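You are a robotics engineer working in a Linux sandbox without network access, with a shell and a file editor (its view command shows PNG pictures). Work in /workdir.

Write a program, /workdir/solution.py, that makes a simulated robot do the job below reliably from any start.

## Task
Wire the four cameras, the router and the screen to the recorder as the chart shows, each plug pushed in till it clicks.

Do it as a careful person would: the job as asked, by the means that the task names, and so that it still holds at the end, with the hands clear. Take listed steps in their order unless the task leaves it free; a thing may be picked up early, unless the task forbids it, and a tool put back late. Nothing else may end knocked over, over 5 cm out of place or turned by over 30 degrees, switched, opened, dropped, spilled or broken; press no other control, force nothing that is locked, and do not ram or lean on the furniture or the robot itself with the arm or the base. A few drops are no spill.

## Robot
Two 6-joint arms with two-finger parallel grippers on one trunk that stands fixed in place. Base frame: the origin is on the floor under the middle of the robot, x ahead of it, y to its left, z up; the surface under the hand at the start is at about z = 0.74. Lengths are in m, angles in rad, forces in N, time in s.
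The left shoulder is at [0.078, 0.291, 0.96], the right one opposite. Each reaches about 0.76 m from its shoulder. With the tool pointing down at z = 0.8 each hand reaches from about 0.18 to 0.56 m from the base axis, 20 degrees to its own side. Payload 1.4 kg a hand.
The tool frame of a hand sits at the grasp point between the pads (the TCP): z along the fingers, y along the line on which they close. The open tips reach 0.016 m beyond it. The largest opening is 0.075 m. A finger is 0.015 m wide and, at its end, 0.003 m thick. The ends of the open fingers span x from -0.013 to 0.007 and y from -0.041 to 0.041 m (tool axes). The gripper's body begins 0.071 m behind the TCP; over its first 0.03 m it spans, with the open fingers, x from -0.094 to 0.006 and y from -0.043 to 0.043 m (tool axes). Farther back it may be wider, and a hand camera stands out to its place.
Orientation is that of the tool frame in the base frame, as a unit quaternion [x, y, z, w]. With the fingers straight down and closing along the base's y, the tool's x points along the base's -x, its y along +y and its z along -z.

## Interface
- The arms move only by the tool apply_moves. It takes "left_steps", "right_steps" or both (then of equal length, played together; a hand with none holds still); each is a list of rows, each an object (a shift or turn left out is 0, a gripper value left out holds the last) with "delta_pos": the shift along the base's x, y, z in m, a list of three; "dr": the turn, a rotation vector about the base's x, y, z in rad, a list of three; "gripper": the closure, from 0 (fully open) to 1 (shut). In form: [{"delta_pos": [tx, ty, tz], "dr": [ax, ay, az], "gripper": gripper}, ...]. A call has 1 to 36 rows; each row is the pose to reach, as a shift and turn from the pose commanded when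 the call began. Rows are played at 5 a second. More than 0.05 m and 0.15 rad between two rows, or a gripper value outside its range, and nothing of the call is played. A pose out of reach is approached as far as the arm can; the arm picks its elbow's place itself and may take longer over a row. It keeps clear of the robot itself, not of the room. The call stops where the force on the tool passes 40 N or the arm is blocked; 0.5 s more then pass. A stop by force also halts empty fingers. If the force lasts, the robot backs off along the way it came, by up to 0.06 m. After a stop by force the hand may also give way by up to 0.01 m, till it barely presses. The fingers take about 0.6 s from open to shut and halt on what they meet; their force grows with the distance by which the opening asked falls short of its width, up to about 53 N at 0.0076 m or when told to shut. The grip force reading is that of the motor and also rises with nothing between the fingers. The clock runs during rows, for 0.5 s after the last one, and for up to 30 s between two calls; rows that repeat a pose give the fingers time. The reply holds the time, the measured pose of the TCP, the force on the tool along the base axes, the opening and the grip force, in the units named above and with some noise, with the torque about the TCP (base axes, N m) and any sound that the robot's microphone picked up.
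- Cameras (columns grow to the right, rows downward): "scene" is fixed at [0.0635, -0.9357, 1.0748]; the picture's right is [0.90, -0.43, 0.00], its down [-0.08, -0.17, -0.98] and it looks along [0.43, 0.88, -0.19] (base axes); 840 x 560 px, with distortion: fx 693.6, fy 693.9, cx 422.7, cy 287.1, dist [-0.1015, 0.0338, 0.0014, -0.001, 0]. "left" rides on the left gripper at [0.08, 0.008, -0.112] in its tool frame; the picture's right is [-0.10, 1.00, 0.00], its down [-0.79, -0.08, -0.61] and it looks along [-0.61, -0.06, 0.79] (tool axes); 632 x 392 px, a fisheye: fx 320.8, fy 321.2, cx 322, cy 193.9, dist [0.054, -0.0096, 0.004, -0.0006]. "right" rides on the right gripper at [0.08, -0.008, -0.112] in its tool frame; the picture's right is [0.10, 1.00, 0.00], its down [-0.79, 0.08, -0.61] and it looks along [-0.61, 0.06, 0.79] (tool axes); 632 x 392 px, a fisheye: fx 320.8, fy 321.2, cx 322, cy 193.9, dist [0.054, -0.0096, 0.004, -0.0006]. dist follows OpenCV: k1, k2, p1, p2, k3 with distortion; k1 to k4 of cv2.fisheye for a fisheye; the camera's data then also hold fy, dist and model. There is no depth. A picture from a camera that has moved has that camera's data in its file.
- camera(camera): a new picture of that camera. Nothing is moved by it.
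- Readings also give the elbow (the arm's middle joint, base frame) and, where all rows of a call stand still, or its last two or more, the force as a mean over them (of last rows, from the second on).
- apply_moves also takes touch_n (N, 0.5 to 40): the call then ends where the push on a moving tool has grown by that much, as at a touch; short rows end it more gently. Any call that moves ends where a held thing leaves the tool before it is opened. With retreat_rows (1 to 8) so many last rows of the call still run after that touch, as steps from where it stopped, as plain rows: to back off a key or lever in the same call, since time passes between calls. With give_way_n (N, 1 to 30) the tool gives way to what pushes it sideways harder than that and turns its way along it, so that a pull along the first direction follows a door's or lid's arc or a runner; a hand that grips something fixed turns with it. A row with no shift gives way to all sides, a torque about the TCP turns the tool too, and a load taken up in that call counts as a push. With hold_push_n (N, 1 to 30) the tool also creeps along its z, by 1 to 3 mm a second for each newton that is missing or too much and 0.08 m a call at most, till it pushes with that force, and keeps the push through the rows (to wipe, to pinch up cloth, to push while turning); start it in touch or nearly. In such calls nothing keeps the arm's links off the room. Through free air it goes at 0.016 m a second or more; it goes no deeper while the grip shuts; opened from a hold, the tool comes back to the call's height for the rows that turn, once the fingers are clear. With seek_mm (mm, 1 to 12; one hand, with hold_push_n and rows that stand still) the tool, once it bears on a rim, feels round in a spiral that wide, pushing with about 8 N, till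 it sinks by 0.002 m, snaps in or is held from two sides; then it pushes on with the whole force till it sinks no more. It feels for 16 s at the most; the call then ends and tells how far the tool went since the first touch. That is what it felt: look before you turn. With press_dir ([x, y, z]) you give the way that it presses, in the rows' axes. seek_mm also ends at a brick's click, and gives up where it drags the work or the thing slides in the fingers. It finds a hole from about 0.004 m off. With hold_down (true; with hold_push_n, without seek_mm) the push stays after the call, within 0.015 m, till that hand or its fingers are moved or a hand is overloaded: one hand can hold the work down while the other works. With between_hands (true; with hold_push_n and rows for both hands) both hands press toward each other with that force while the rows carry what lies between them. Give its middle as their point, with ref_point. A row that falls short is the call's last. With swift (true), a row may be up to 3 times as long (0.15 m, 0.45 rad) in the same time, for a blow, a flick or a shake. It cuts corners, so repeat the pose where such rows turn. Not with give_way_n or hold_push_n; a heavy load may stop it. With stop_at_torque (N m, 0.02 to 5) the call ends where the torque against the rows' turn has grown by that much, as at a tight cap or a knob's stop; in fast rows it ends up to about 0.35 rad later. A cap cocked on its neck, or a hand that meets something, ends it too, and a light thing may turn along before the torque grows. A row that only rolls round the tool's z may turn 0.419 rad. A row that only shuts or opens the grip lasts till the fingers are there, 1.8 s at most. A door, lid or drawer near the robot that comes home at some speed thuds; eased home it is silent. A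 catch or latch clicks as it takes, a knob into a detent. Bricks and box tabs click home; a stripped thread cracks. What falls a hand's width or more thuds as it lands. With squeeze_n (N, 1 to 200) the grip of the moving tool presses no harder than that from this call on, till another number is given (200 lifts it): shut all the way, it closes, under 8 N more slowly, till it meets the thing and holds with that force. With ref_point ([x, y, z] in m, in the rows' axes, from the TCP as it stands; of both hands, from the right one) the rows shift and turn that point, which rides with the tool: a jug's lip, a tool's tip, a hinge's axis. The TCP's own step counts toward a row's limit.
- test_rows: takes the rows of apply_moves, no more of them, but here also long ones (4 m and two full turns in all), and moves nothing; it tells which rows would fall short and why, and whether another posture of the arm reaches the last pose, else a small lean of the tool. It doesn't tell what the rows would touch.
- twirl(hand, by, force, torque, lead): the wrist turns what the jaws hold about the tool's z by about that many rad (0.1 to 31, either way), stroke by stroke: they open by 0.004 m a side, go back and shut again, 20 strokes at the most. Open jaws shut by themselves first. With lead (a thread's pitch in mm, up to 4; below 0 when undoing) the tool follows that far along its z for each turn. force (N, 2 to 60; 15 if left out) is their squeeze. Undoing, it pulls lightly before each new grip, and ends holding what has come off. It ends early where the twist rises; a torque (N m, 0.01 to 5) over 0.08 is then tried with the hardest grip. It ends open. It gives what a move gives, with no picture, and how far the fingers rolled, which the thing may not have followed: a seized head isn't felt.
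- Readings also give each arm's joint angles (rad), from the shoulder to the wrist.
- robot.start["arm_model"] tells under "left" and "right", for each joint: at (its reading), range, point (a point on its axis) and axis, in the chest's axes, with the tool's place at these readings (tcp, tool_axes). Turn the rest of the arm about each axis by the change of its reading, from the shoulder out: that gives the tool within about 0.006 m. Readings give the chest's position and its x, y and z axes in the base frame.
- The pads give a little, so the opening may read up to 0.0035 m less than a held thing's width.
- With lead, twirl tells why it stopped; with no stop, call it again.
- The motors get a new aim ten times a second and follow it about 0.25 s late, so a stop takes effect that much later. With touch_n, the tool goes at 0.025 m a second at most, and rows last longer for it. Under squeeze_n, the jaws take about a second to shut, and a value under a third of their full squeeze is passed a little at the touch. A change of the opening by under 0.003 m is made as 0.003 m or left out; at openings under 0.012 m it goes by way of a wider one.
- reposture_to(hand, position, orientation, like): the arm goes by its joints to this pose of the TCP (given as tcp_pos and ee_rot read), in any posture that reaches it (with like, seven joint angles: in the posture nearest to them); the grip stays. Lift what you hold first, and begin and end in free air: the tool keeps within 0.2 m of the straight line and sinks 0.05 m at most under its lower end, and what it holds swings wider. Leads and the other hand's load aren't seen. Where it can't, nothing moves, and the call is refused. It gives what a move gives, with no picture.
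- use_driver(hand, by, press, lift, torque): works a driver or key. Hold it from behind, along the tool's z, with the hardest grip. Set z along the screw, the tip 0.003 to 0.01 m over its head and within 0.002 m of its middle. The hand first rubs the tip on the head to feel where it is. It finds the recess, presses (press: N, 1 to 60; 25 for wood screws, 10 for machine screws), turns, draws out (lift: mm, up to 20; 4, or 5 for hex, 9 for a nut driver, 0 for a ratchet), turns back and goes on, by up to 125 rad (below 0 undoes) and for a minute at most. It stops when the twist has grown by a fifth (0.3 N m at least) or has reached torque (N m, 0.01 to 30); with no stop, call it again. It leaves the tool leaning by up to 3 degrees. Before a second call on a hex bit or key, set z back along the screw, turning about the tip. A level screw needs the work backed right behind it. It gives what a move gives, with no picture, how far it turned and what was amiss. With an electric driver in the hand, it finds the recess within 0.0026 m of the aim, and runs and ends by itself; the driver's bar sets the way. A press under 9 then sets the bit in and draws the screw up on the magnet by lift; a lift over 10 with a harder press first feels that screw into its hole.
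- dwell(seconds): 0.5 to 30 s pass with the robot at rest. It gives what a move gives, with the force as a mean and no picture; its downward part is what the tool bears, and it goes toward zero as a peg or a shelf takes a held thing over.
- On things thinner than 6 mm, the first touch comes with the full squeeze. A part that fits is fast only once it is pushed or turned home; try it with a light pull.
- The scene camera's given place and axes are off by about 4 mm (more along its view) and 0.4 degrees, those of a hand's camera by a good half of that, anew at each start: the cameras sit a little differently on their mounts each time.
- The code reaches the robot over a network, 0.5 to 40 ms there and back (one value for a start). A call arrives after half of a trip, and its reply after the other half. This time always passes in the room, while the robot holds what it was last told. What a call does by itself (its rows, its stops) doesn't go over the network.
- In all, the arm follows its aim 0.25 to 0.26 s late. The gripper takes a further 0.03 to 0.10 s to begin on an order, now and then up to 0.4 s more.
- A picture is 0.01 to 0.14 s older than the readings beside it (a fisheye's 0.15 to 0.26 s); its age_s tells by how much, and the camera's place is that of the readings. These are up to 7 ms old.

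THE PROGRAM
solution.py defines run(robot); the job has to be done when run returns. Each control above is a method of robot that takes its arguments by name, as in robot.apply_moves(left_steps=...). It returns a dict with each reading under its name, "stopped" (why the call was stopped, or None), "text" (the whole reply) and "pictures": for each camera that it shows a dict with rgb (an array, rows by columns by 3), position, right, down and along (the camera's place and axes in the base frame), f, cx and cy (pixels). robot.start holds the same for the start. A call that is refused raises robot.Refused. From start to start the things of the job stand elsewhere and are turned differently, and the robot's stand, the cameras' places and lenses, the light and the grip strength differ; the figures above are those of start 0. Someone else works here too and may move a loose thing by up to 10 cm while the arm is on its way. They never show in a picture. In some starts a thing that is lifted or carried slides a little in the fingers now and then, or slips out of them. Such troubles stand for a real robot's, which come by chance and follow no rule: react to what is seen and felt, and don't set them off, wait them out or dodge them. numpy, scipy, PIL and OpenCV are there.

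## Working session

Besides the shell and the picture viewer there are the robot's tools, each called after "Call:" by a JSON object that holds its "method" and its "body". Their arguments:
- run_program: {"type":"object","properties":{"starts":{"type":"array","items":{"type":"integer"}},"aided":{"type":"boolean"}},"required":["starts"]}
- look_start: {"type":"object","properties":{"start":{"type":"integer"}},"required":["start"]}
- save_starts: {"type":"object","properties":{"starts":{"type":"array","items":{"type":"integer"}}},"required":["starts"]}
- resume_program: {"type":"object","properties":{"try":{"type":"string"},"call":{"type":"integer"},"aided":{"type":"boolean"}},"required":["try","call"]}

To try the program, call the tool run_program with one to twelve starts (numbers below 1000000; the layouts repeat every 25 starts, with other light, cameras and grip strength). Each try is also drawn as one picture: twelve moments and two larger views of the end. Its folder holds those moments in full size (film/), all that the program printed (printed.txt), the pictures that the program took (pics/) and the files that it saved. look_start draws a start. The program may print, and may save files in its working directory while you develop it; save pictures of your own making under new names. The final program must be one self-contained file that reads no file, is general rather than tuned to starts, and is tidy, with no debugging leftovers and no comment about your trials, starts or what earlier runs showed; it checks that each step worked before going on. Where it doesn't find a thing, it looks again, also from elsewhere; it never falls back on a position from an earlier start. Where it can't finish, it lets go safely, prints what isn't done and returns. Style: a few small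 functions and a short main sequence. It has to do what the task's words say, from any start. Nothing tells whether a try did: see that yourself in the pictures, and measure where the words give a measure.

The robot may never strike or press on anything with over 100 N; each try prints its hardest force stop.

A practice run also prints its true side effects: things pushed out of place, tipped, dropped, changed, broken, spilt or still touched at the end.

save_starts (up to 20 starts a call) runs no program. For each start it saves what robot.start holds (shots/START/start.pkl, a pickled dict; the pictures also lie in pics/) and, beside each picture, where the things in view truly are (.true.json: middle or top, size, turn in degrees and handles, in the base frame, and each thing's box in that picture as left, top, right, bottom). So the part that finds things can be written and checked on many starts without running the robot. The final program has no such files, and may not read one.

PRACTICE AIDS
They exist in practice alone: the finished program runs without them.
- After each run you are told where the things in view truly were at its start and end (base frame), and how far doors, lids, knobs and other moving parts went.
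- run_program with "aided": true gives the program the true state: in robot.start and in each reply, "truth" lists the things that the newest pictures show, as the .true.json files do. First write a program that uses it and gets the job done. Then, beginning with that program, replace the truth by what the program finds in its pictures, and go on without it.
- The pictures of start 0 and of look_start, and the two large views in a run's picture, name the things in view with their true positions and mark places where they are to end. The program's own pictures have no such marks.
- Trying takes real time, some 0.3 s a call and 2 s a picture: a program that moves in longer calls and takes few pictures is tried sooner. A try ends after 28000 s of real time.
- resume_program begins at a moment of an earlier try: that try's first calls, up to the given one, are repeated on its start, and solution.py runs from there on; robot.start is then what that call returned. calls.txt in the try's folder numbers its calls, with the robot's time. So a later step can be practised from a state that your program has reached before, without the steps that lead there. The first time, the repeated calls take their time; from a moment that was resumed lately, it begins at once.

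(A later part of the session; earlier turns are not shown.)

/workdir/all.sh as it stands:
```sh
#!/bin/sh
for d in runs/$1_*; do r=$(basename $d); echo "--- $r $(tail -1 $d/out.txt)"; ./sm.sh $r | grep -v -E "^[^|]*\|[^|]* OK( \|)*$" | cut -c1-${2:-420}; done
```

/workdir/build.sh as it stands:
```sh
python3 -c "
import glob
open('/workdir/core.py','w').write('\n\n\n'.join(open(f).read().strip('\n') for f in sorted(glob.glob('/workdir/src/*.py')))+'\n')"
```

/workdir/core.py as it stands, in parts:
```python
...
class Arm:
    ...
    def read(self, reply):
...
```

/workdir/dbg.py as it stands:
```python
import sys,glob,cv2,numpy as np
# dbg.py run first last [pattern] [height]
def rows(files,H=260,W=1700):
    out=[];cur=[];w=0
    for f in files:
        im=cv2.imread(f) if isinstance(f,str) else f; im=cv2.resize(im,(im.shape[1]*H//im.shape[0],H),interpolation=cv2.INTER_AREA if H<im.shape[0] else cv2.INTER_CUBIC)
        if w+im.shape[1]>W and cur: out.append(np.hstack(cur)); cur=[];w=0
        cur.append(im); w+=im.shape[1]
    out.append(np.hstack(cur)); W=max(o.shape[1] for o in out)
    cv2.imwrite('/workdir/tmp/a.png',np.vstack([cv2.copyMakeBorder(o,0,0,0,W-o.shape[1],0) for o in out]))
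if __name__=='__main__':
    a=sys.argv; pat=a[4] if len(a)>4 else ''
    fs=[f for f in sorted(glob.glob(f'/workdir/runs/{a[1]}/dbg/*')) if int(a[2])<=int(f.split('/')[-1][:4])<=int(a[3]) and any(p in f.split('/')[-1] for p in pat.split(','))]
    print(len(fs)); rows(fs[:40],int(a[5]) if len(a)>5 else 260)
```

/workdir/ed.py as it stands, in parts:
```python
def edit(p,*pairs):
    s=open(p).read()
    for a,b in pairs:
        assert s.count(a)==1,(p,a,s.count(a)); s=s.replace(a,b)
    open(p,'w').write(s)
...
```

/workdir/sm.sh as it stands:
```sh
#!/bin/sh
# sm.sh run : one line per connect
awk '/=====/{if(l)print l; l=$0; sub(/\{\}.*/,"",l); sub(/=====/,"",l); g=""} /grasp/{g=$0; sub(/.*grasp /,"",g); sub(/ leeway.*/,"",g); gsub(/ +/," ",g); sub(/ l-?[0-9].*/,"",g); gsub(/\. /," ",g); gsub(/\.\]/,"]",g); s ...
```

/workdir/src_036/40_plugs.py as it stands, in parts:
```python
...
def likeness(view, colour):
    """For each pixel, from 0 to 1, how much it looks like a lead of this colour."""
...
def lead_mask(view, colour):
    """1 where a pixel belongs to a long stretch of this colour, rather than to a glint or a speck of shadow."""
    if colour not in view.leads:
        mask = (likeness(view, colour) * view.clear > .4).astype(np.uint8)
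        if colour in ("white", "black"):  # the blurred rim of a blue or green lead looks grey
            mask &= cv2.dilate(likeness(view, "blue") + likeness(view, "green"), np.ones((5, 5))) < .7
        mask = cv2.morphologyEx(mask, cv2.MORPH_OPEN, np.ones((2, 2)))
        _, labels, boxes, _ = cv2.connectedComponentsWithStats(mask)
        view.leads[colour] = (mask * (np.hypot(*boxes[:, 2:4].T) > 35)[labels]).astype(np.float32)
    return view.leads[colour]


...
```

View /workdir/tmp/a.png

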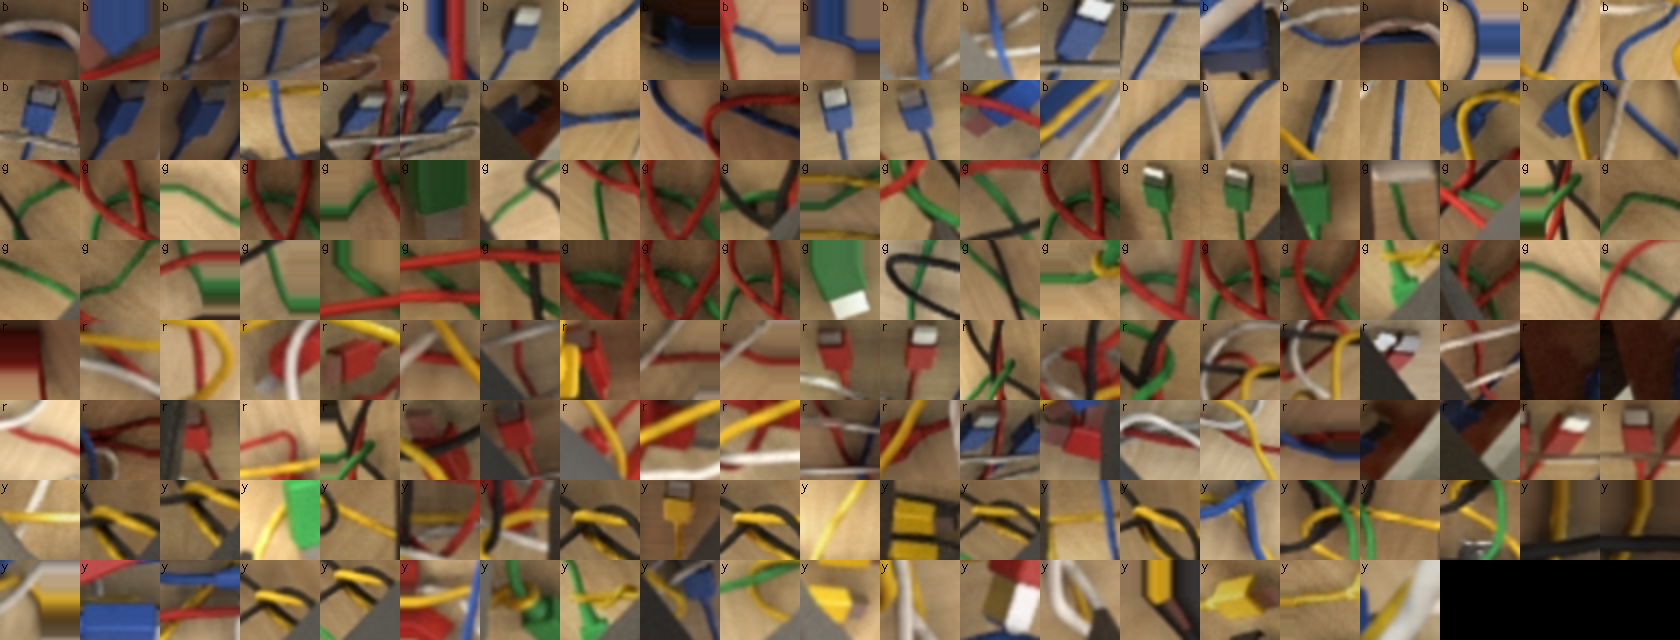

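```bash
cd /workdir && cat > tmp/e1.py <<'E'
from ed import *
p='src/40_plugs.py'
edit(p,('''        mask = (likeness(view, colour) * view.clear > .4).astype(np.uint8)
        if colour in ("white", "black"):  # the blurred''','''        mask, grey = (likeness(view, colour) * view.clear > .4).astype(np.uint8), colour in ("white", "black")
        if grey:  # the blurred'''),('.T) > 35)[labels]','.T) > (35 if grey else 10))[labels]'))
E
python3 -c "exec(open('tmp/e1.py').read())"; sh build.sh; python3 smoke.py -l; python3 t51.py; echo 1800 > tmp/limit; cat solution.py
```

```text
036_start152 0.262 0.042 0.0
036_start158 0.286 0.042 0.0
036_start158 0.274 0.042 0.0
036_start160 0.262 0.042 0.0
036_start161 0.262 0.022 0.0
036_start163 0.262 0.022 0.7
036_start165 0.262 0.042 0.0
036_start166 0.262 0.042 0.0
036_start166 0.274 0.042 0.0
036_start168 0.262 0.042 0.0
036_start170 0.262 0.042 0.0
036_start172 0.262 0.042 0.0
036_start173 0.262 0.042 0.2
036_start174 0.286 0.042 0.0
import sys; sys.path.insert(0,'/workdir')
import tracer
def run(robot): tracer.main(robot)
smoke ok
```

Call:
{"method": "run_program", "body": {"starts": [177,183,185,186,188,190,191,193,195,197,198,199]}}

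```text
start 177: the program ran to its end; ended at 1209 s after 814 calls; force stops 0; side effects: none; picture: runs/037_start177/film.png
truly, at the start (base frame, m): blue lead middle [0.224, 0.17, 0.743]; blue plug middle [0.188, 0.023, 0.746], turned 174.0 degrees; blue plug middle [0.228, 0.019, 0.746], turned 174.0 degrees; yellow lead middle [0.261, -0.312, 0.744]; yellow plug middle [0.29, -0.163, 0.746], turned -19.0 degrees; yellow plug middle [0.322, -0.177, 0.746], turned -13.0 degrees; green lead middle [0.227, -0.254, 0.743]; green plug middle [0.203, -0.104, 0.746], turned 2.0 degrees; green plug middle [0.243, -0.106, 0.746], turned -4.0 degrees; red lead middle [0.291, 0.183, 0.743]; red plug middle [0.28, 0.033, 0.746], turned -177.0 degrees; red plug middle [0.32, 0.035, 0.746], turned -177.0 degrees; white lead middle [0.364, 0.238, 0.743]; white plug middle [0.361, 0.087, 0.746], turned -174.0 degrees; white plug middle [0.401, 0.091, 0.746], turned -174.0 degrees; black lead middle [0.344, -0.177, 0.743]
truly, at the end (base frame, m): blue lead middle [0.299, 0.143, 0.763]; blue plug middle [0.436, 0.029, 0.785], turned -91.0 degrees; blue plug middle [0.436, 0.249, 0.785], turned -89.0 degrees; yellow lead middle [0.322, 0.15, 0.768]; yellow plug middle [0.436, 0.324, 0.785], turned -88.0 degrees; yellow plug middle [0.436, -0.017, 0.785], turned -91.0 degrees; green lead middle [0.329, -0.24, 0.761]; green plug middle [0.436, -0.064, 0.785], turned -88.0 degrees; green plug middle [0.436, -0.425, 0.785], turned -92.0 degrees; red lead middle [0.317, -0.232, 0.765]; red plug middle [0.436, -0.35, 0.785], turned 89.0 degrees; red plug middle [0.436, -0.109, 0.785], turned 90.0 degrees; white lead middle [0.292, 0.133, 0.758];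 white plug middle [0.436, 0.075, 0.785], turned -90.0 degrees; white plug middle [0.436, 0.162, 0.785], turned -89.0 degrees; black lead middle [0.323, -0.27, 0.757]

start 183: the program ran to its end; ended at 1050 s after 698 calls; force stops 0; side effects: none; picture: runs/037_start183/film.png
truly, at the start (base frame, m): blue lead middle [0.295, 0.03, 0.743]; blue plug middle [0.26, -0.117, 0.746], turned 174.0 degrees; blue plug middle [0.3, -0.121, 0.746], turned 174.0 degrees; yellow lead middle [0.359, -0.434, 0.743]; yellow plug middle [0.34, -0.285, 0.746], turned 0.0 degrees; yellow plug middle [0.38, -0.285, 0.746], turned 0.0 degrees; green lead middle [0.22, -0.376, 0.743]; green plug middle [0.255, -0.229, 0.746], turned -21.0 degrees; green plug middle [0.293, -0.244, 0.746], turned -21.0 degrees; red lead middle [0.395, 0.134, 0.743]; red plug middle [0.338, -0.006, 0.746], turned 165.0 degrees; red plug middle [0.376, -0.016, 0.746], turned 165.0 degrees; white lead middle [0.462, 0.035, 0.744]; white plug middle [0.419, -0.102, 0.746], turned 158.0 degrees; white plug middle [0.456, -0.117, 0.746], turned 158.0 degrees; black lead middle [0.409, -0.358, 0.743]
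truly, at the end (base frame, m): blue lead middle [0.351, 0.029, 0.758]; blue plug middle [0.486, -0.071, 0.785], turned -90.0 degrees; blue plug middle [0.486, 0.149, 0.785], turned -88.0 degrees; yellow lead middle [0.383, 0.052, 0.772]; yellow plug middle [0.486, -0.117, 0.785], turned -91.0 degrees; yellow plug middle [0.486, 0.224, 0.785], turned -88.0 degrees; green lead middle [0.375, -0.344, 0.765]; green plug middle [0.486, -0.164, 0.785], turned -89.0 degrees; green plug middle [0.486, -0.525, 0.785], turned -91.0 degrees; red lead middle [0.35, -0.332, 0.763]; red plug middle [0.486, -0.45, 0.785], turned -91.0 degrees; red plug middle [0.486, -0.209, 0.785], turned -89.0 degrees; white lead middle [0.424, 0.083, 0.763]; white plug middle [0.486, -0.025, 0.785], turned -90.0 degrees; white plug middle [0.486, 0.061, 0.785], turned -89.0 degrees; black lead middle [0.343, -0.321, 0.757]

start 185: the program ran to its end; ended at 1432 s after 984 calls; force stops 0; side effects: none; picture: runs/037_start185/film.png
truly, at the start (base frame, m): blue lead middle [0.288, 0.261, 0.743]; blue plug middle [0.266, 0.111, 0.746], turned 179.0 degrees; blue plug middle [0.306, 0.111, 0.746], turned 179.0 degrees; yellow lead middle [0.354, -0.243, 0.743]; yellow plug middle [0.334, -0.094, 0.746], turned 0.0 degrees; yellow plug middle [0.374, -0.094, 0.746], turned 0.0 degrees; green lead middle [0.288, -0.229, 0.743]; green plug middle [0.26, -0.081, 0.746], turned 3.0 degrees; green plug middle [0.3, -0.079, 0.746], turned 3.0 degrees; red lead middle [0.36, 0.263, 0.744]; red plug middle [0.341, 0.113, 0.746], turned -180.0 degrees; red plug middle [0.381, 0.114, 0.746], turned -179.0 degrees; white lead middle [0.378, 0.14, 0.743]; white plug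 middle [0.36, -0.01, 0.746], turned -179.0 degrees; white plug middle [0.4, -0.009, 0.746], turned -179.0 degrees; black lead middle [0.444, -0.242, 0.743]
truly, at the end (base frame, m): blue lead middle [0.349, 0.134, 0.761]; blue plug middle [0.486, 0.029, 0.785], turned -89.0 degrees; blue plug middle [0.486, 0.249, 0.785], turned -89.0 degrees; yellow lead middle [0.368, 0.147, 0.766]; yellow plug middle [0.486, 0.324, 0.785], turned -88.0 degrees; yellow plug middle [0.486, -0.017, 0.785], turned -91.0 degrees; green lead middle [0.376, -0.244, 0.762]; green plug middle [0.486, -0.064, 0.785], turned -90.0 degrees; green plug middle [0.486, -0.425, 0.785], turned -91.0 degrees; red lead middle [0.351, -0.221, 0.766]; red plug middle [0.486, -0.35, 0.785], turned -91.0 degrees; red plug middle [0.486, -0.109, 0.785], turned -90.0 degrees; white lead middle [0.348, 0.13, 0.76]; white plug middle [0.486, 0.075, 0.785], turned -91.0 degrees; white plug middle [0.485, 0.161, 0.785], turned -88.0 degrees; black lead middle [0.342, -0.191, 0.757]

start 186: the program ran to its end; ended at 1048 s after 694 calls; force stops 0; side effects: none; picture: runs/037_start186/film.png
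truly, at the start (base frame, m): blue lead middle [0.313, 0.198, 0.743]; blue plug middle [0.268, 0.054, 0.746], turned 170.0 degrees; blue plug middle [0.307, 0.047, 0.746], turned 170.0 degrees; yellow lead middle [0.36, -0.293, 0.744]; yellow plug middle [0.334, -0.144, 0.746], turned 0.0 degrees; yellow plug middle [0.374, -0.144, 0.746], turned 1.0 degrees; green lead middle [0.288, -0.206, 0.743]; green plug middle [0.228, -0.077, 0.746], turned 32.0 degrees; green plug middle [0.262, -0.055, 0.746], turned 32.0 degrees; red lead middle [0.323, 0.089, 0.744]; red plug middle [0.315, -0.06, 0.746], turned -175.0 degrees; red plug middle [0.355, -0.057, 0.746], turned -175.0 degrees; white lead middle [0.422, 0.118, 0.743]; white plug middle [0.392, -0.03, 0.746], turned 176.0 degrees; white plug middle [0.432, -0.032, 0.746], turned 176.0 degrees; black lead middle [0.417, -0.317, 0.744]
truly, at the end (base frame, m): blue lead middle [0.356, 0.073, 0.761]; blue plug middle [0.486, -0.021, 0.785], turned -91.0 degrees; blue plug middle [0.486, 0.199, 0.785], turned -89.0 degrees; yellow lead middle [0.369, 0.104, 0.765]; yellow plug middle [0.486, 0.274, 0.785], turned -89.0 degrees; yellow plug middle [0.486, -0.067, 0.785], turned -91.0 degrees; green lead middle [0.381, -0.291, 0.764]; green plug middle [0.486, -0.113, 0.785], turned -89.0 degrees; green plug middle [0.486, -0.475, 0.785], turned -91.0 degrees; red lead middle [0.35, -0.282, 0.762]; red plug middle [0.486, -0.4, 0.785], turned -90.0 degrees; red plug middle [0.486, -0.159, 0.785], turned -90.0 degrees; white lead middle [0.341, 0.062, 0.767]; white plug middle [0.486, 0.024, 0.785], turned -89.0 degrees; white plug middle [0.486, 0.112, 0.785], turned -90.0 degrees; black lead middle [0.342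, -0.238, 0.757]

start 188: the program ran to its end; ended at 1097 s after 730 calls; force stops 0; side effects: none; picture: runs/037_start188/film.png
truly, at the start (base frame, m): blue lead middle [0.359, 0.2, 0.744]; blue plug middle [0.296, 0.063, 0.746], turned 158.0 degrees; blue plug middle [0.327, 0.053, 0.747], turned 160.0 degrees; yellow lead middle [0.396, -0.249, 0.745]; yellow plug middle [0.385, -0.099, 0.746], turned -3.0 degrees; yellow plug middle [0.415, -0.101, 0.746], turned 0.0 degrees; green lead middle [0.386, -0.269, 0.745]; green plug middle [0.302, -0.146, 0.746], turned 25.0 degrees; green plug middle [0.335, -0.126, 0.747], turned 25.0 degrees; red lead middle [0.378, 0.14, 0.745]; red plug middle [0.377, -0.008, 0.746], turned -178.0 degrees; red plug middle [0.417, -0.008, 0.746], turned -174.0 degrees; white lead middle [0.501, 0.217, 0.743]; white plug middle [0.466, 0.075, 0.746], turned 165.0 degrees; white plug middle [0.505, 0.064, 0.746], turned 165.0 degrees; black lead middle [0.435, -0.246, 0.746]
truly, at the end (base frame, m): blue lead middle [0.4, 0.133, 0.761]; blue plug middle [0.536, 0.029, 0.785], turned -91.0 degrees; blue plug middle [0.536, 0.249, 0.785], turned -88.0 degrees; yellow lead middle [0.419, 0.152, 0.769]; yellow plug middle [0.536, -0.017, 0.785], turned 89.0 degrees; yellow plug middle [0.536, 0.324, 0.785], turned 92.0 degrees; green lead middle [0.436, -0.239, 0.764]; green plug middle [0.536, -0.064, 0.785], turned -89.0 degrees; green plug middle [0.536, -0.424, 0.785], turned -92.0 degrees; red lead middle [0.4, -0.226, 0.763]; red plug middle [0.536, -0.35, 0.785], turned -91.0 degrees; red plug middle [0.536, -0.109, 0.785], turned -90.0 degrees; white lead middle [0.393, 0.099, 0.759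]; white plug middle [0.536, 0.075, 0.785], turned -91.0 degrees; white plug middle [0.536, 0.162, 0.785], turned -90.0 degrees; black lead middle [0.392, -0.193, 0.757]

start 190: the program ran to its end; ended at 1045 s after 703 calls; force stops 0; side effects: none; picture: runs/037_start190/film.png
truly, at the start (base frame, m): blue lead middle [0.345, 0.082, 0.743]; blue plug middle [0.278, -0.048, 0.746], turned 152.0 degrees; blue plug middle [0.313, -0.067, 0.746], turned 152.0 degrees; yellow lead middle [0.404, -0.294, 0.744]; yellow plug middle [0.384, -0.145, 0.746], turned 0.0 degrees; yellow plug middle [0.424, -0.144, 0.746], turned 0.0 degrees; green lead middle [0.359, -0.37, 0.744]; green plug middle [0.29, -0.232, 0.746], turned 22.0 degrees; green plug middle [0.324, -0.228, 0.746], turned 19.0 degrees; red lead middle [0.427, 0.201, 0.743]; red plug middle [0.387, 0.056, 0.746], turned 171.0 degrees; red plug middle [0.424, 0.05, 0.747], turned 172.0 degrees; white lead middle [0.459, 0.095, 0.744]; white plug middle [0.441, -0.053, 0.746], turned 178.0 degrees; white plug middle [0.481, -0.055, 0.746], turned 178.0 degrees; black lead middle [0.495, -0.323, 0.743]
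truly, at the end (base frame, m): blue lead middle [0.401, 0.071, 0.761]; blue plug middle [0.536, -0.021, 0.785], turned -90.0 degrees; blue plug middle [0.536, 0.199, 0.785], turned -88.0 degrees; yellow lead middle [0.433, 0.104, 0.772]; yellow plug middle [0.536, 0.274, 0.785], turned 91.0 degrees; yellow plug middle [0.536, -0.067, 0.785], turned 89.0 degrees; green lead middle [0.433, -0.29, 0.762]; green plug middle [0.536, -0.113, 0.785], turned -89.0 degrees; green plug middle [0.536, -0.474, 0.785], turned -92.0 degrees; red lead middle [0.4, -0.279, 0.763]; red plug middle [0.536, -0.4, 0.785], turned -91.0 degrees; red plug middle [0.536, -0.159, 0.785], turned -90.0 degrees; white lead middle [0.443, 0.128, 0.76]; white plug middle [0.536, 0.025, 0.785], turned -91.0 degrees; white plug middle [0.536, 0.111, 0.785], turned -89.0 degrees; black lead middle [0.392, -0.256, 0.758]

start 191: the program ran to its end; ended at 1080 s after 716 calls; force stops 0; side effects: none; picture: runs/037_start191/film.png
truly, at the start (base frame, m): blue lead middle [0.406, 0.018, 0.746]; blue plug middle [0.302, -0.09, 0.746], turned 148.0 degrees; blue plug middle [0.336, -0.111, 0.746], turned 148.0 degrees; yellow lead middle [0.498, -0.424, 0.744]; yellow plug middle [0.482, -0.274, 0.746], turned -2.0 degrees; yellow plug middle [0.522, -0.275, 0.746], turned -2.0 degrees; green lead middle [0.363, -0.335, 0.743]; green plug middle [0.366, -0.184, 0.746], turned -8.0 degrees; green plug middle [0.405, -0.19, 0.746], turned -8.0 degrees; red lead middle [0.338, 0.137, 0.743]; red plug middle [0.373, -0.01, 0.746], turned -159.0 degrees; red plug middle [0.41, 0.004, 0.746], turned -159.0 degrees; white lead middle [0.467, 0.037, 0.743]; white plug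 middle [0.403, -0.094, 0.746], turned 152.0 degrees; white plug middle [0.438, -0.113, 0.746], turned 152.0 degrees; black lead middle [0.487, -0.341, 0.743]
truly, at the end (base frame, m): blue lead middle [0.478, 0.049, 0.775]; blue plug middle [0.536, -0.071, 0.785], turned -90.0 degrees; blue plug middle [0.536, 0.15, 0.785], turned -90.0 degrees; yellow lead middle [0.438, 0.054, 0.768]; yellow plug middle [0.536, -0.117, 0.785], turned -91.0 degrees; yellow plug middle [0.536, 0.224, 0.785], turned -88.0 degrees; green lead middle [0.428, -0.337, 0.763]; green plug middle [0.536, -0.164, 0.785], turned -90.0 degrees; green plug middle [0.536, -0.525, 0.785], turned -92.0 degrees; red lead middle [0.401, -0.327, 0.76]; red plug middle [0.536, -0.45, 0.785], turned -90.0 degrees; red plug middle [0.536, -0.209, 0.785], turned -90.0 degrees; white lead middle [0.442, 0.072, 0.761]; white plug middle [0.536, -0.025, 0.785], turned -91.0 degrees; white plug middle [0.536, 0.061, 0.785], turned -88.0 degrees; black lead middle [0.424, -0.335, 0.761]

start 193: the program ran to its end; ended at 1222 s after 810 calls; force stops 0; side effects: none; picture: runs/037_start193/film.png
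truly, at the start (base frame, m): blue lead middle [0.25, 0.15, 0.742]; blue plug middle [0.292, 0.005, 0.746], turned -156.0 degrees; blue plug middle [0.329, 0.022, 0.746], turned -156.0 degrees; yellow lead middle [0.404, -0.243, 0.743]; yellow plug middle [0.384, -0.094, 0.746], turned 0.0 degrees; yellow plug middle [0.424, -0.094, 0.746], turned 0.0 degrees; green lead middle [0.284, -0.266, 0.743]; green plug middle [0.3, -0.116, 0.746], turned -14.0 degrees; green plug middle [0.338, -0.125, 0.746], turned -14.0 degrees; red lead middle [0.446, 0.222, 0.743]; red plug middle [0.37, 0.093, 0.746], turned 162.0 degrees; red plug middle [0.416, 0.07, 0.747], turned 162.0 degrees; white lead middle [0.455, 0.139, 0.744]; white plug middle [0.431, -0.011, 0.746], turned -179.0 degrees; white plug middle [0.471, -0.01, 0.746], turned 178.0 degrees; black lead middle [0.497, -0.272, 0.743]
truly, at the end (base frame, m): blue lead middle [0.408, 0.117, 0.759]; blue plug middle [0.536, 0.029, 0.785], turned -90.0 degrees; blue plug middle [0.536, 0.249, 0.785], turned -89.0 degrees; yellow lead middle [0.44, 0.155, 0.769]; yellow plug middle [0.536, -0.017, 0.785], turned -91.0 degrees; yellow plug middle [0.536, 0.324, 0.785], turned -88.0 degrees; green lead middle [0.425, -0.244, 0.764]; green plug middle [0.536, -0.064, 0.785], turned -89.0 degrees; green plug middle [0.536, -0.424, 0.785], turned -92.0 degrees; red lead middle [0.4, -0.223, 0.768]; red plug middle [0.536, -0.35, 0.785], turned -91.0 degrees; red plug middle [0.536, -0.109, 0.785], turned -90.0 degrees; white lead middle [0.436, 0.172, 0.759]; white plug middle [0.535, 0.075, 0.785], turned -91.0 degrees; white plug middle [0.536, 0.161, 0.785], turned -89.0 degrees; black lead middle [0.39, -0.19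, 0.757]

start 195: the program ran to its end; ended at 1299 s after 858 calls; force stops 0; side effects: none; picture: runs/037_start195/film.png
truly, at the start (base frame, m): blue lead middle [0.215, 0.019, 0.743]; blue plug middle [0.211, -0.132, 0.746], turned -174.0 degrees; blue plug middle [0.251, -0.127, 0.746], turned -174.0 degrees; yellow lead middle [0.382, -0.397, 0.745]; yellow plug middle [0.346, -0.255, 0.746], turned 7.0 degrees; yellow plug middle [0.374, -0.244, 0.746], turned 1.0 degrees; green lead middle [0.293, -0.343, 0.743]; green plug middle [0.254, -0.194, 0.746], turned 8.0 degrees; green plug middle [0.295, -0.195, 0.746], turned 7.0 degrees; red lead middle [0.377, 0.032, 0.744]; red plug middle [0.333, -0.112, 0.746], turned 169.0 degrees; red plug middle [0.369, -0.118, 0.746], turned 178.0 degrees; white lead middle [0.423, 0.013, 0.744]; white plug middle [0.428, -0.138, 0.746], turned -176.0 degrees; white plug middle [0.464, -0.131, 0.746], turned -170.0 degrees; black lead middle [0.421, -0.453, 0.743]
truly, at the end (base frame, m): blue lead middle [0.35, -0.013, 0.758]; blue plug middle [0.486, -0.121, 0.785], turned -91.0 degrees; blue plug middle [0.486, 0.099, 0.785], turned -89.0 degrees; yellow lead middle [0.399, 0.006, 0.774]; yellow plug middle [0.486, 0.174, 0.785], turned 92.0 degrees; yellow plug middle [0.486, -0.167, 0.785], turned 90.0 degrees; green lead middle [0.384, -0.391, 0.76]; green plug middle [0.486, -0.213, 0.785], turned -89.0 degrees; green plug middle [0.486, -0.575, 0.785], turned -91.0 degrees; red lead middle [0.364, -0.374, 0.765]; red plug middle [0.486, -0.5, 0.785], turned -91.0 degrees; red plug middle [0.486, -0.259, 0.785], turned -90.0 degrees; white lead middle [0.345, -0.032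, 0.768]; white plug middle [0.486, -0.075, 0.785], turned -91.0 degrees; white plug middle [0.486, 0.011, 0.785], turned -88.0 degrees; black lead middle [0.342, -0.362, 0.764]

start 197: the program ran to its end; ended at 1025 s after 683 calls; force stops 0; side effects: none; picture: runs/037_start197/film.png
truly, at the start (base frame, m): blue lead middle [0.297, 0.241, 0.744]; blue plug middle [0.284, 0.09, 0.746], turned -177.0 degrees; blue plug middle [0.324, 0.093, 0.746], turned -177.0 degrees; yellow lead middle [0.442, -0.311, 0.744]; yellow plug middle [0.384, -0.179, 0.746], turned 13.0 degrees; yellow plug middle [0.415, -0.157, 0.746], turned 16.0 degrees; green lead middle [0.383, -0.204, 0.743]; green plug middle [0.303, -0.08, 0.746], turned 23.0 degrees; green plug middle [0.336, -0.058, 0.746], turned 26.0 degrees; red lead middle [0.353, 0.247, 0.743]; red plug middle [0.386, 0.101, 0.746], turned -161.0 degrees; red plug middle [0.424, 0.114, 0.746], turned -159.0 degrees; white lead middle [0.462, 0.166, 0.743]; white plug middle [0.461, 0.013, 0.746], turned -164.0 degrees; white plug middle [0.5, 0.024, 0.746], turned -164.0 degrees; black lead middle [0.497, -0.215, 0.743]
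truly, at the end (base frame, m): blue lead middle [0.399, 0.135, 0.763]; blue plug middle [0.536, 0.029, 0.785], turned -91.0 degrees; blue plug middle [0.536, 0.249, 0.785], turned -89.0 degrees; yellow lead middle [0.437, 0.146, 0.775]; yellow plug middle [0.536, -0.017, 0.785], turned -90.0 degrees; yellow plug middle [0.536, 0.324, 0.785], turned -88.0 degrees; green lead middle [0.437, -0.238, 0.772]; green plug middle [0.536, -0.064, 0.785], turned -89.0 degrees; green plug middle [0.536, -0.424, 0.785], turned -92.0 degrees; red lead middle [0.4, -0.23, 0.768]; red plug middle [0.536, -0.109, 0.785], turned 90.0 degrees; red plug middle [0.536, -0.35, 0.785], turned 89.0 degrees; white lead middle [0.392, 0.13, 0.757]; white plug middle [0.536, 0.075, 0.785], turned -90.0 degrees; white plug middle [0.536, 0.162, 0.785], turned -90.0 degrees; black lead middle [0.425, -0.256, 0.757]

start 198: the program ran to its end; ended at 1041 s after 698 calls; force stops 0; side effects: none; picture: runs/037_start198/film.png
truly, at the start (base frame, m): blue lead middle [0.316, 0.22, 0.744]; blue plug middle [0.275, 0.066, 0.746], turned 170.0 degrees; blue plug middle [0.314, 0.079, 0.746], turned 165.0 degrees; yellow lead middle [0.376, -0.274, 0.743]; yellow plug middle [0.383, -0.123, 0.746], turned -10.0 degrees; yellow plug middle [0.422, -0.13, 0.746], turned -10.0 degrees; green lead middle [0.315, -0.174, 0.743]; green plug middle [0.33, -0.024, 0.746], turned -13.0 degrees; green plug middle [0.369, -0.033, 0.746], turned -13.0 degrees; red lead middle [0.366, 0.255, 0.744]; red plug middle [0.376, 0.098, 0.746], turned -171.0 degrees; red plug middle [0.418, 0.123, 0.746], turned -179.0 degrees; white lead middle [0.479, 0.236, 0.743]; white plug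 middle [0.466, 0.085, 0.746], turned -177.0 degrees; white plug middle [0.506, 0.087, 0.746], turned -177.0 degrees; black lead middle [0.456, -0.182, 0.743]
truly, at the end (base frame, m): blue lead middle [0.398, 0.186, 0.761]; blue plug middle [0.536, 0.079, 0.785], turned -90.0 degrees; blue plug middle [0.536, 0.299, 0.785], turned -89.0 degrees; yellow lead middle [0.442, 0.203, 0.772]; yellow plug middle [0.535, 0.033, 0.785], turned -90.0 degrees; yellow plug middle [0.536, 0.374, 0.785], turned -88.0 degrees; green lead middle [0.426, -0.194, 0.761]; green plug middle [0.536, -0.014, 0.785], turned -89.0 degrees; green plug middle [0.536, -0.375, 0.785], turned -91.0 degrees; red lead middle [0.419, -0.172, 0.77]; red plug middle [0.536, -0.3, 0.785], turned -91.0 degrees; red plug middle [0.536, -0.059, 0.785], turned 90.0 degrees; white lead middle [0.391, 0.169, 0.759]; white plug middle [0.536, 0.125, 0.785], turned -90.0 degrees; white plug middle [0.536, 0.212, 0.785], turned -90.0 degrees; black lead middle [0.392, -0.166, 0.758]

start 199: the program ran to its end; ended at 1676 s after 1028 calls; force stops 1, the hardest at 40 N; side effects: none; picture: runs/037_start199/film.png
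truly, at the start (base frame, m): blue lead middle [0.248, 0.137, 0.743]; blue plug middle [0.176, 0.005, 0.746], turned 159.0 degrees; blue plug middle [0.213, -0.009, 0.746], turned 159.0 degrees; yellow lead middle [0.304, -0.293, 0.743]; yellow plug middle [0.284, -0.144, 0.746], turned 0.0 degrees; yellow plug middle [0.324, -0.144, 0.746], turned 0.0 degrees; green lead middle [0.221, -0.36, 0.743]; green plug middle [0.213, -0.209, 0.746], turned -5.0 degrees; green plug middle [0.253, -0.212, 0.746], turned -5.0 degrees; red lead middle [0.334, 0.198, 0.744]; red plug middle [0.286, 0.056, 0.746], turned 171.0 degrees; red plug middle [0.323, 0.046, 0.746], turned 171.0 degrees; white lead middle [0.363, 0.189, 0.745]; white plug middle [0.383, 0.047, 0.746], turned -161.0 degrees; white plug middle [0.414, 0.043, 0.746], turned -166.0 degrees; black lead middle [0.373, -0.311, 0.743]
truly, at the end (base frame, m): blue lead middle [0.303, 0.105, 0.76]; blue plug middle [0.436, -0.021, 0.785], turned -91.0 degrees; blue plug middle [0.435, 0.199, 0.785], turned -88.0 degrees; yellow lead middle [0.318, 0.105, 0.766]; yellow plug middle [0.436, 0.274, 0.785], turned -88.0 degrees; yellow plug middle [0.436, -0.067, 0.785], turned -92.0 degrees; green lead middle [0.341, -0.315, 0.781]; green plug middle [0.436, -0.113, 0.785], turned -90.0 degrees; green plug middle [0.436, -0.475, 0.785], turned -91.0 degrees; red lead middle [0.298, -0.279, 0.778]; red plug middle [0.436, -0.4, 0.785], turned -91.0 degrees; red plug middle [0.436, -0.159, 0.785], turned -90.0 degrees; white lead middle [0.291, 0.063, 0.757]; white plug middle [0.436, 0.025, 0.785], turned -90.0 degrees; white plug middle [0.436, 0.112, 0.785], turned -91.0 degrees; black lead middle [0.294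, -0.266, 0.771]
```

```bash
cd /workdir; cp -r src src_037; ./all.sh 037 700 | grep -v -E "ACROSS[^!]*$"; grep -h "lead to" runs/037_*/out.txt | sort | uniq -c | sort -rn | head -40; grep -c snap runs/037_*/out.txt; grep -c "pop" runs/037_*/out.txt; python3 seat.py 037
```

```text
--- 037_start177 [ 814 1209.3] END real 3334 cpu 102 missing set()
[ 378  548.7]  7 ('blue', '1')  |l[-499 422] 159 q0.00 IND -307 t0.30 rev !plug_back |l[-231 62] -89 q0.96 D 0 t0.68 R OK
--- 037_start183 [ 698 1049.7] END real 2800 cpu 82 missing set()
--- 037_start185 [ 984 1431.7] END real 4242 cpu 109 missing set()
[ 413  614.1]  9 ('yellow', 'YARD')  |l[-162 -46] -65 q0.70 D -4 t0.76 F L |l[-125 23] -33 q0.67 D 0 t0.76 F L |l[-169 -10] -49 q0.70 D 0 t0.76 F L |l[-119 26] -33 q0.67 D 0 t0.76 F L |l[-155 13] -50 q0.71 D 0 t0.76 R OK
--- 037_start186 [ 694 1047.9] END real 3341 cpu 78 missing set()
--- 037_start188 [ 730 1097.4] END real 3385 cpu 81 missing set()
[ 146  228.1]  3 ('black', 'SCREEN')  |r[-72 -68] 66 q0.96 D 0 t0.68 L |r[-93 -62] 73 q0.95 D 0 t0.68 OK
--- 037_start190 [ 703 1045.2] END real 3001 cpu 85 missing set()
--- 037_start191 [ 716 1080.1] END real 2902 cpu 91 missing set()
[ 105  169.6]  2 ('black', 'MONITOR')  |r[-33 -52] 85 q0.88 IND -50 t0.25 L |r[-150 62] 79 q0.90 D 0 t0.68 OK
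--- 037_start193 [ 810 1221.6] END real 3255 cpu 94 missing set()
[ 156  241.0]  3 ('black', 'SCREEN')  |r[-80 -87] 88 q0.91 D 0 t0.68 !the_socket | re OK
[ 514  757.6]  11 ('red', 'ACROSS')  |l[-292 622] 120 q0.00 IND -283 t0.25 |[ 561 837.1] no grasp !lead_alone |[ 584 872.0] no grasp !lead_alone |[ 607 907.7] no grasp !lead_alone |[ 628 940.0] no grasp !lead_alone |[ 643 964.7] no grasp !lead_alone
--- 037_start195 [ 858 1299.1] END real 3901 cpu 98 missing set()
[ 546  810.5]  10 ('yellow', '2')  |l[-277 94] -98 q0.91 IND 0 t0.25 L |r[-114 181] -48 q0.70 D -9 t0.25 R F L |r[-62 42] -10 q0.85 D 0 t0.68 R OK
--- 037_start197 [ 683 1025.0] END real 2984 cpu 78 missing set()
--- 037_start198 [ 698 1040.6] END real 3008 cpu 82 missing set()
--- 037_start199 [1028 1675.8] END real 4175 cpu 238 missing set()
[ 107  166.6]  2 ('black', 'MONITOR')  |r[-41 -74] 83 q0.95 D 0 t0.68 !is_caught |r[-80 -67] 68 q0.74 IND -62 t0.25 L |r[-101 41] 77 q0.62 D 4 t0.68 L |r[-93 38] 72 q0.72 D 0 t0.68 OK
[ 324  492.6]  5 ('green', '3')  |r[-261 -122] 86 q0.81 IND -122 t-0.25 rev !lead_alone |r[-261 -122] 86 q0.82 IND -122 t-0.25 rev !lead_alone |r[-262 -123] 87 q0.84 IND -170 t-0.45 rev !lead_alone |r[-262 -122] 88 q0.85 IND -134 t-0.25 rev !lead_alone !in_sight |r[-517 -434] -173 q0.00 IND -343 t-0.00 rev L |r[-264 -205] 119 q0.64 IND -98 t0.25 !is_barred
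[ 555  941.2]  7 ('blue', '1')  |l[-425 560] 135 q0.00 IND -282 t0.30 rev L |l[-218 155] -121 q0.89 D 0 t0.68 OK
[ 942 1524.2]  14 ('green', '3')  |r[-269 -214] 120 q0.88 IND -74 t0.25 !is_barred |r[-271 -214] 121 q0.86 IND -133 t-0.25 rev L |r[ -86 -230] 59 q0.97 D 4 t0.68 OK
      5 red lead to JETTY: the fingers did not close on the lead alone
      4 green lead to 3: the fingers did not close on the lead alone
      2 green lead to 3: the way to the plug is barred
      1 green lead to 3: the lead is not in sight
      1 blue lead to 1: a cord holds the plug back
      1 black lead to SCREEN: the plug sticks in the socket
      1 black lead to MONITOR: the hand is caught
runs/037_start177/out.txt:12
runs/037_start183/out.txt:12
runs/037_start185/out.txt:12
runs/037_start186/out.txt:12
runs/037_start188/out.txt:11
runs/037_start190/out.txt:12
runs/037_start191/out.txt:12
runs/037_start193/out.txt:11
runs/037_start195/out.txt:12
runs/037_start197/out.txt:12
runs/037_start198/out.txt:11
runs/037_start199/out.txt:12
runs/037_start177/out.txt:0
runs/037_start183/out.txt:0
runs/037_start185/out.txt:0
runs/037_start186/out.txt:0
runs/037_start188/out.txt:0
runs/037_start190/out.txt:0
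runs/037_start191/out.txt:0
runs/037_start193/out.txt:0
runs/037_start195/out.txt:0
runs/037_start197/out.txt:0
runs/037_start198/out.txt:0
runs/037_start199/out.txt:0
177 GAT -0.0 1 0.2 YAR 0.3 2 -0.1 POR 0.3 3 -0.2 JET -0.3 4 0.1 ROU 0.0(0.00) NET 0.0 MON 0.0(0.00) SCR 2.4(0.05)
183 GAT -0.5 1 -0.4 YAR 0.0 2 -0.1 POR -0.6 3 -0.2 JET -0.2 4 -0.3 ROU 0.0(0.00) NET 0.2 MON 0.0(0.00) SCR 2.8(0.03)
185 GAT -0.2 1 0.1 YAR 0.0 2 0.1 POR -2.1 3 -0.1 JET -0.7 4 0.2 ROU 0.0(0.00) NET -0.0 MON -0.2(0.37) SCR 0.3
186 GAT -0.5 1 0.2 YAR -0.1 2 -0.1 POR -1.6 3 -0.1 JET -0.4 4 -0.0 ROU 0.0(0.00) NET 0.5 MON 0.0(0.00) SCR 2.2(0.05)
188 GAT -0.2 1 -0.0 YAR 0.4 2 0.2 POR -1.6 3 -0.1 JET -0.6 4 -0.2 ROU 0.0(0.00) NET 0.1 MON 0.0(0.00) SCR 1.9(0.04)
190 GAT -0.4 1 0.4 YAR -0.0 2 0.0 POR -1.2 3 0.1 JET -0.9 4 0.1 ROU 0.0(0.00) NET 0.0 MON 0.0(0.00) SCR 1.5(0.05)
191 GAT -0.5 1 0.1 YAR 0.1 2 0.2 POR -1.4 3 0.1 JET -0.5 4 -0.0 ROU -1.0(0.03) NET 0.2 MON -0.4(0.09) SCR 1.8(0.11)
193 GAT -0.4 1 0.4 YAR 0.1 2 0.0 POR -0.4 3 -0.1 JET -0.3 4 0.0 ROU 0.0(0.00) NET 1.4 MON 0.0(0.00) SCR 0.0(0.00)
195 GAT -0.4 1 0.3 YAR 0.4 2 0.2 POR -1.6 3 0.0 JET -0.3 4 -0.2 ROU 0.0(0.00) NET 0.1 MON -0.8(0.23) SCR 1.6(0.15)
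197 GAT -0.4 1 0.5 YAR 0.8 2 -0.1 POR 0.1 3 -0.2 JET -0.3 4 -0.2 ROU 0.0(0.00) NET 0.1 MON 0.0(0.00) SCR 2.1(0.04)
198 GAT -0.4 1 -0.2 YAR -0.0 2 1.5 POR -1.0 3 -0.1 JET -0.2 4 -0.4 ROU 0.0(0.00) NET -0.0 MON 0.0(0.00) SCR 3.6(0.04)
199 GAT 0.5 1 0.4 YAR -0.0 2 0.0 POR -1.5 3 -0.2 JET -0.2 4 -0.1 ROU 0.2(0.06) NET 0.2 MON 0.0(0.00) SCR 1.6(0.04)
```

View /workdir/tmp/a.png

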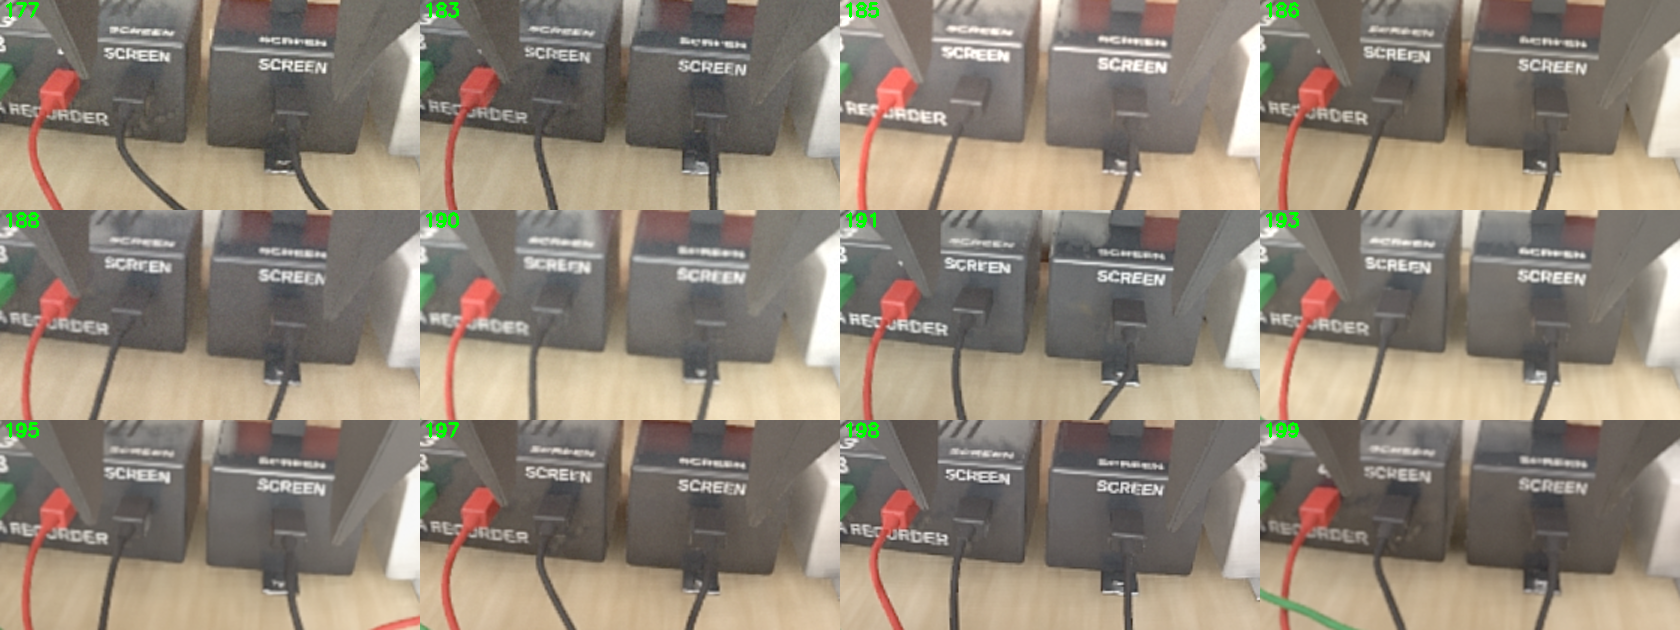

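```bash
cd /workdir && ls && wc -l src/*.py && cat build.sh && cat stub.py
```

```text
__pycache__
all.sh
ba.py
base.py
build.sh
cam.py
core.py
dbg.py
dev.py
e.py
e1.py
e2.py
e3.py
ed.py
exp.py
exp1.py
exp2.py
exp3.py
exp4.py
exp5.py
exp6.py
fl.py
fs.py
hooks.py
hv.py
kin.py
kin2.py
kinfit.py
lay.py
lg.sh
marks.py
mont.py
o.sh
old
pics
plot.py
rd.py
runs
sc.py
seat.py
seg.sh
shots
sm.sh
smoke.py
solution.py
src
src_014
src_016
src_018
src_027
src_030
src_033
src_036
src_037
start0
stub.py
t1.py
t10.py
t11.py
t12.py
t13.py
t14.py
t15.py
t16.py
t17.py
t18.py
t19.py
t19b.py
t2.py
t20.py
t21.py
t22.py
t23.py
t24.py
t25.py
t26.py
t27.py
t28.py
t3.py
t30.py
t31.py
t32.py
t33.py
t34.py
t35.py
t36.py
t37.py
t38.py
t39.py
t4.py
t40.py
t41.py
t42.py
t43.py
t44.py
t45.py
t46.py
t47.py
t48.py
t49.py
t5.py
t50.py
t51.py
t52.py
t53.py
t54.py
t6.py
t7.py
t8.py
t9.py
tmp
tracer.py
tv.py
vw.py
  128 src/10_geometry.py
  161 src/20_view.py
  154 src/30_model.py
  245 src/40_plugs.py
  122 src/45_held.py
  298 src/50_arm.py
  454 src/60_pick.py
   69 src/62_haul.py
   81 src/65_regrip.py
  151 src/70_insert.py
  111 src/80_main.py
 1974 total
python3 -c "
import glob
open('/workdir/core.py','w').write('\n\n\n'.join(open(f).read().strip('\n') for f in sorted(glob.glob('/workdir/src/*.py')))+'\n')"
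import sys; sys.path.insert(0,'/workdir')
import tracer
def run(robot): tracer.main(robot)
```

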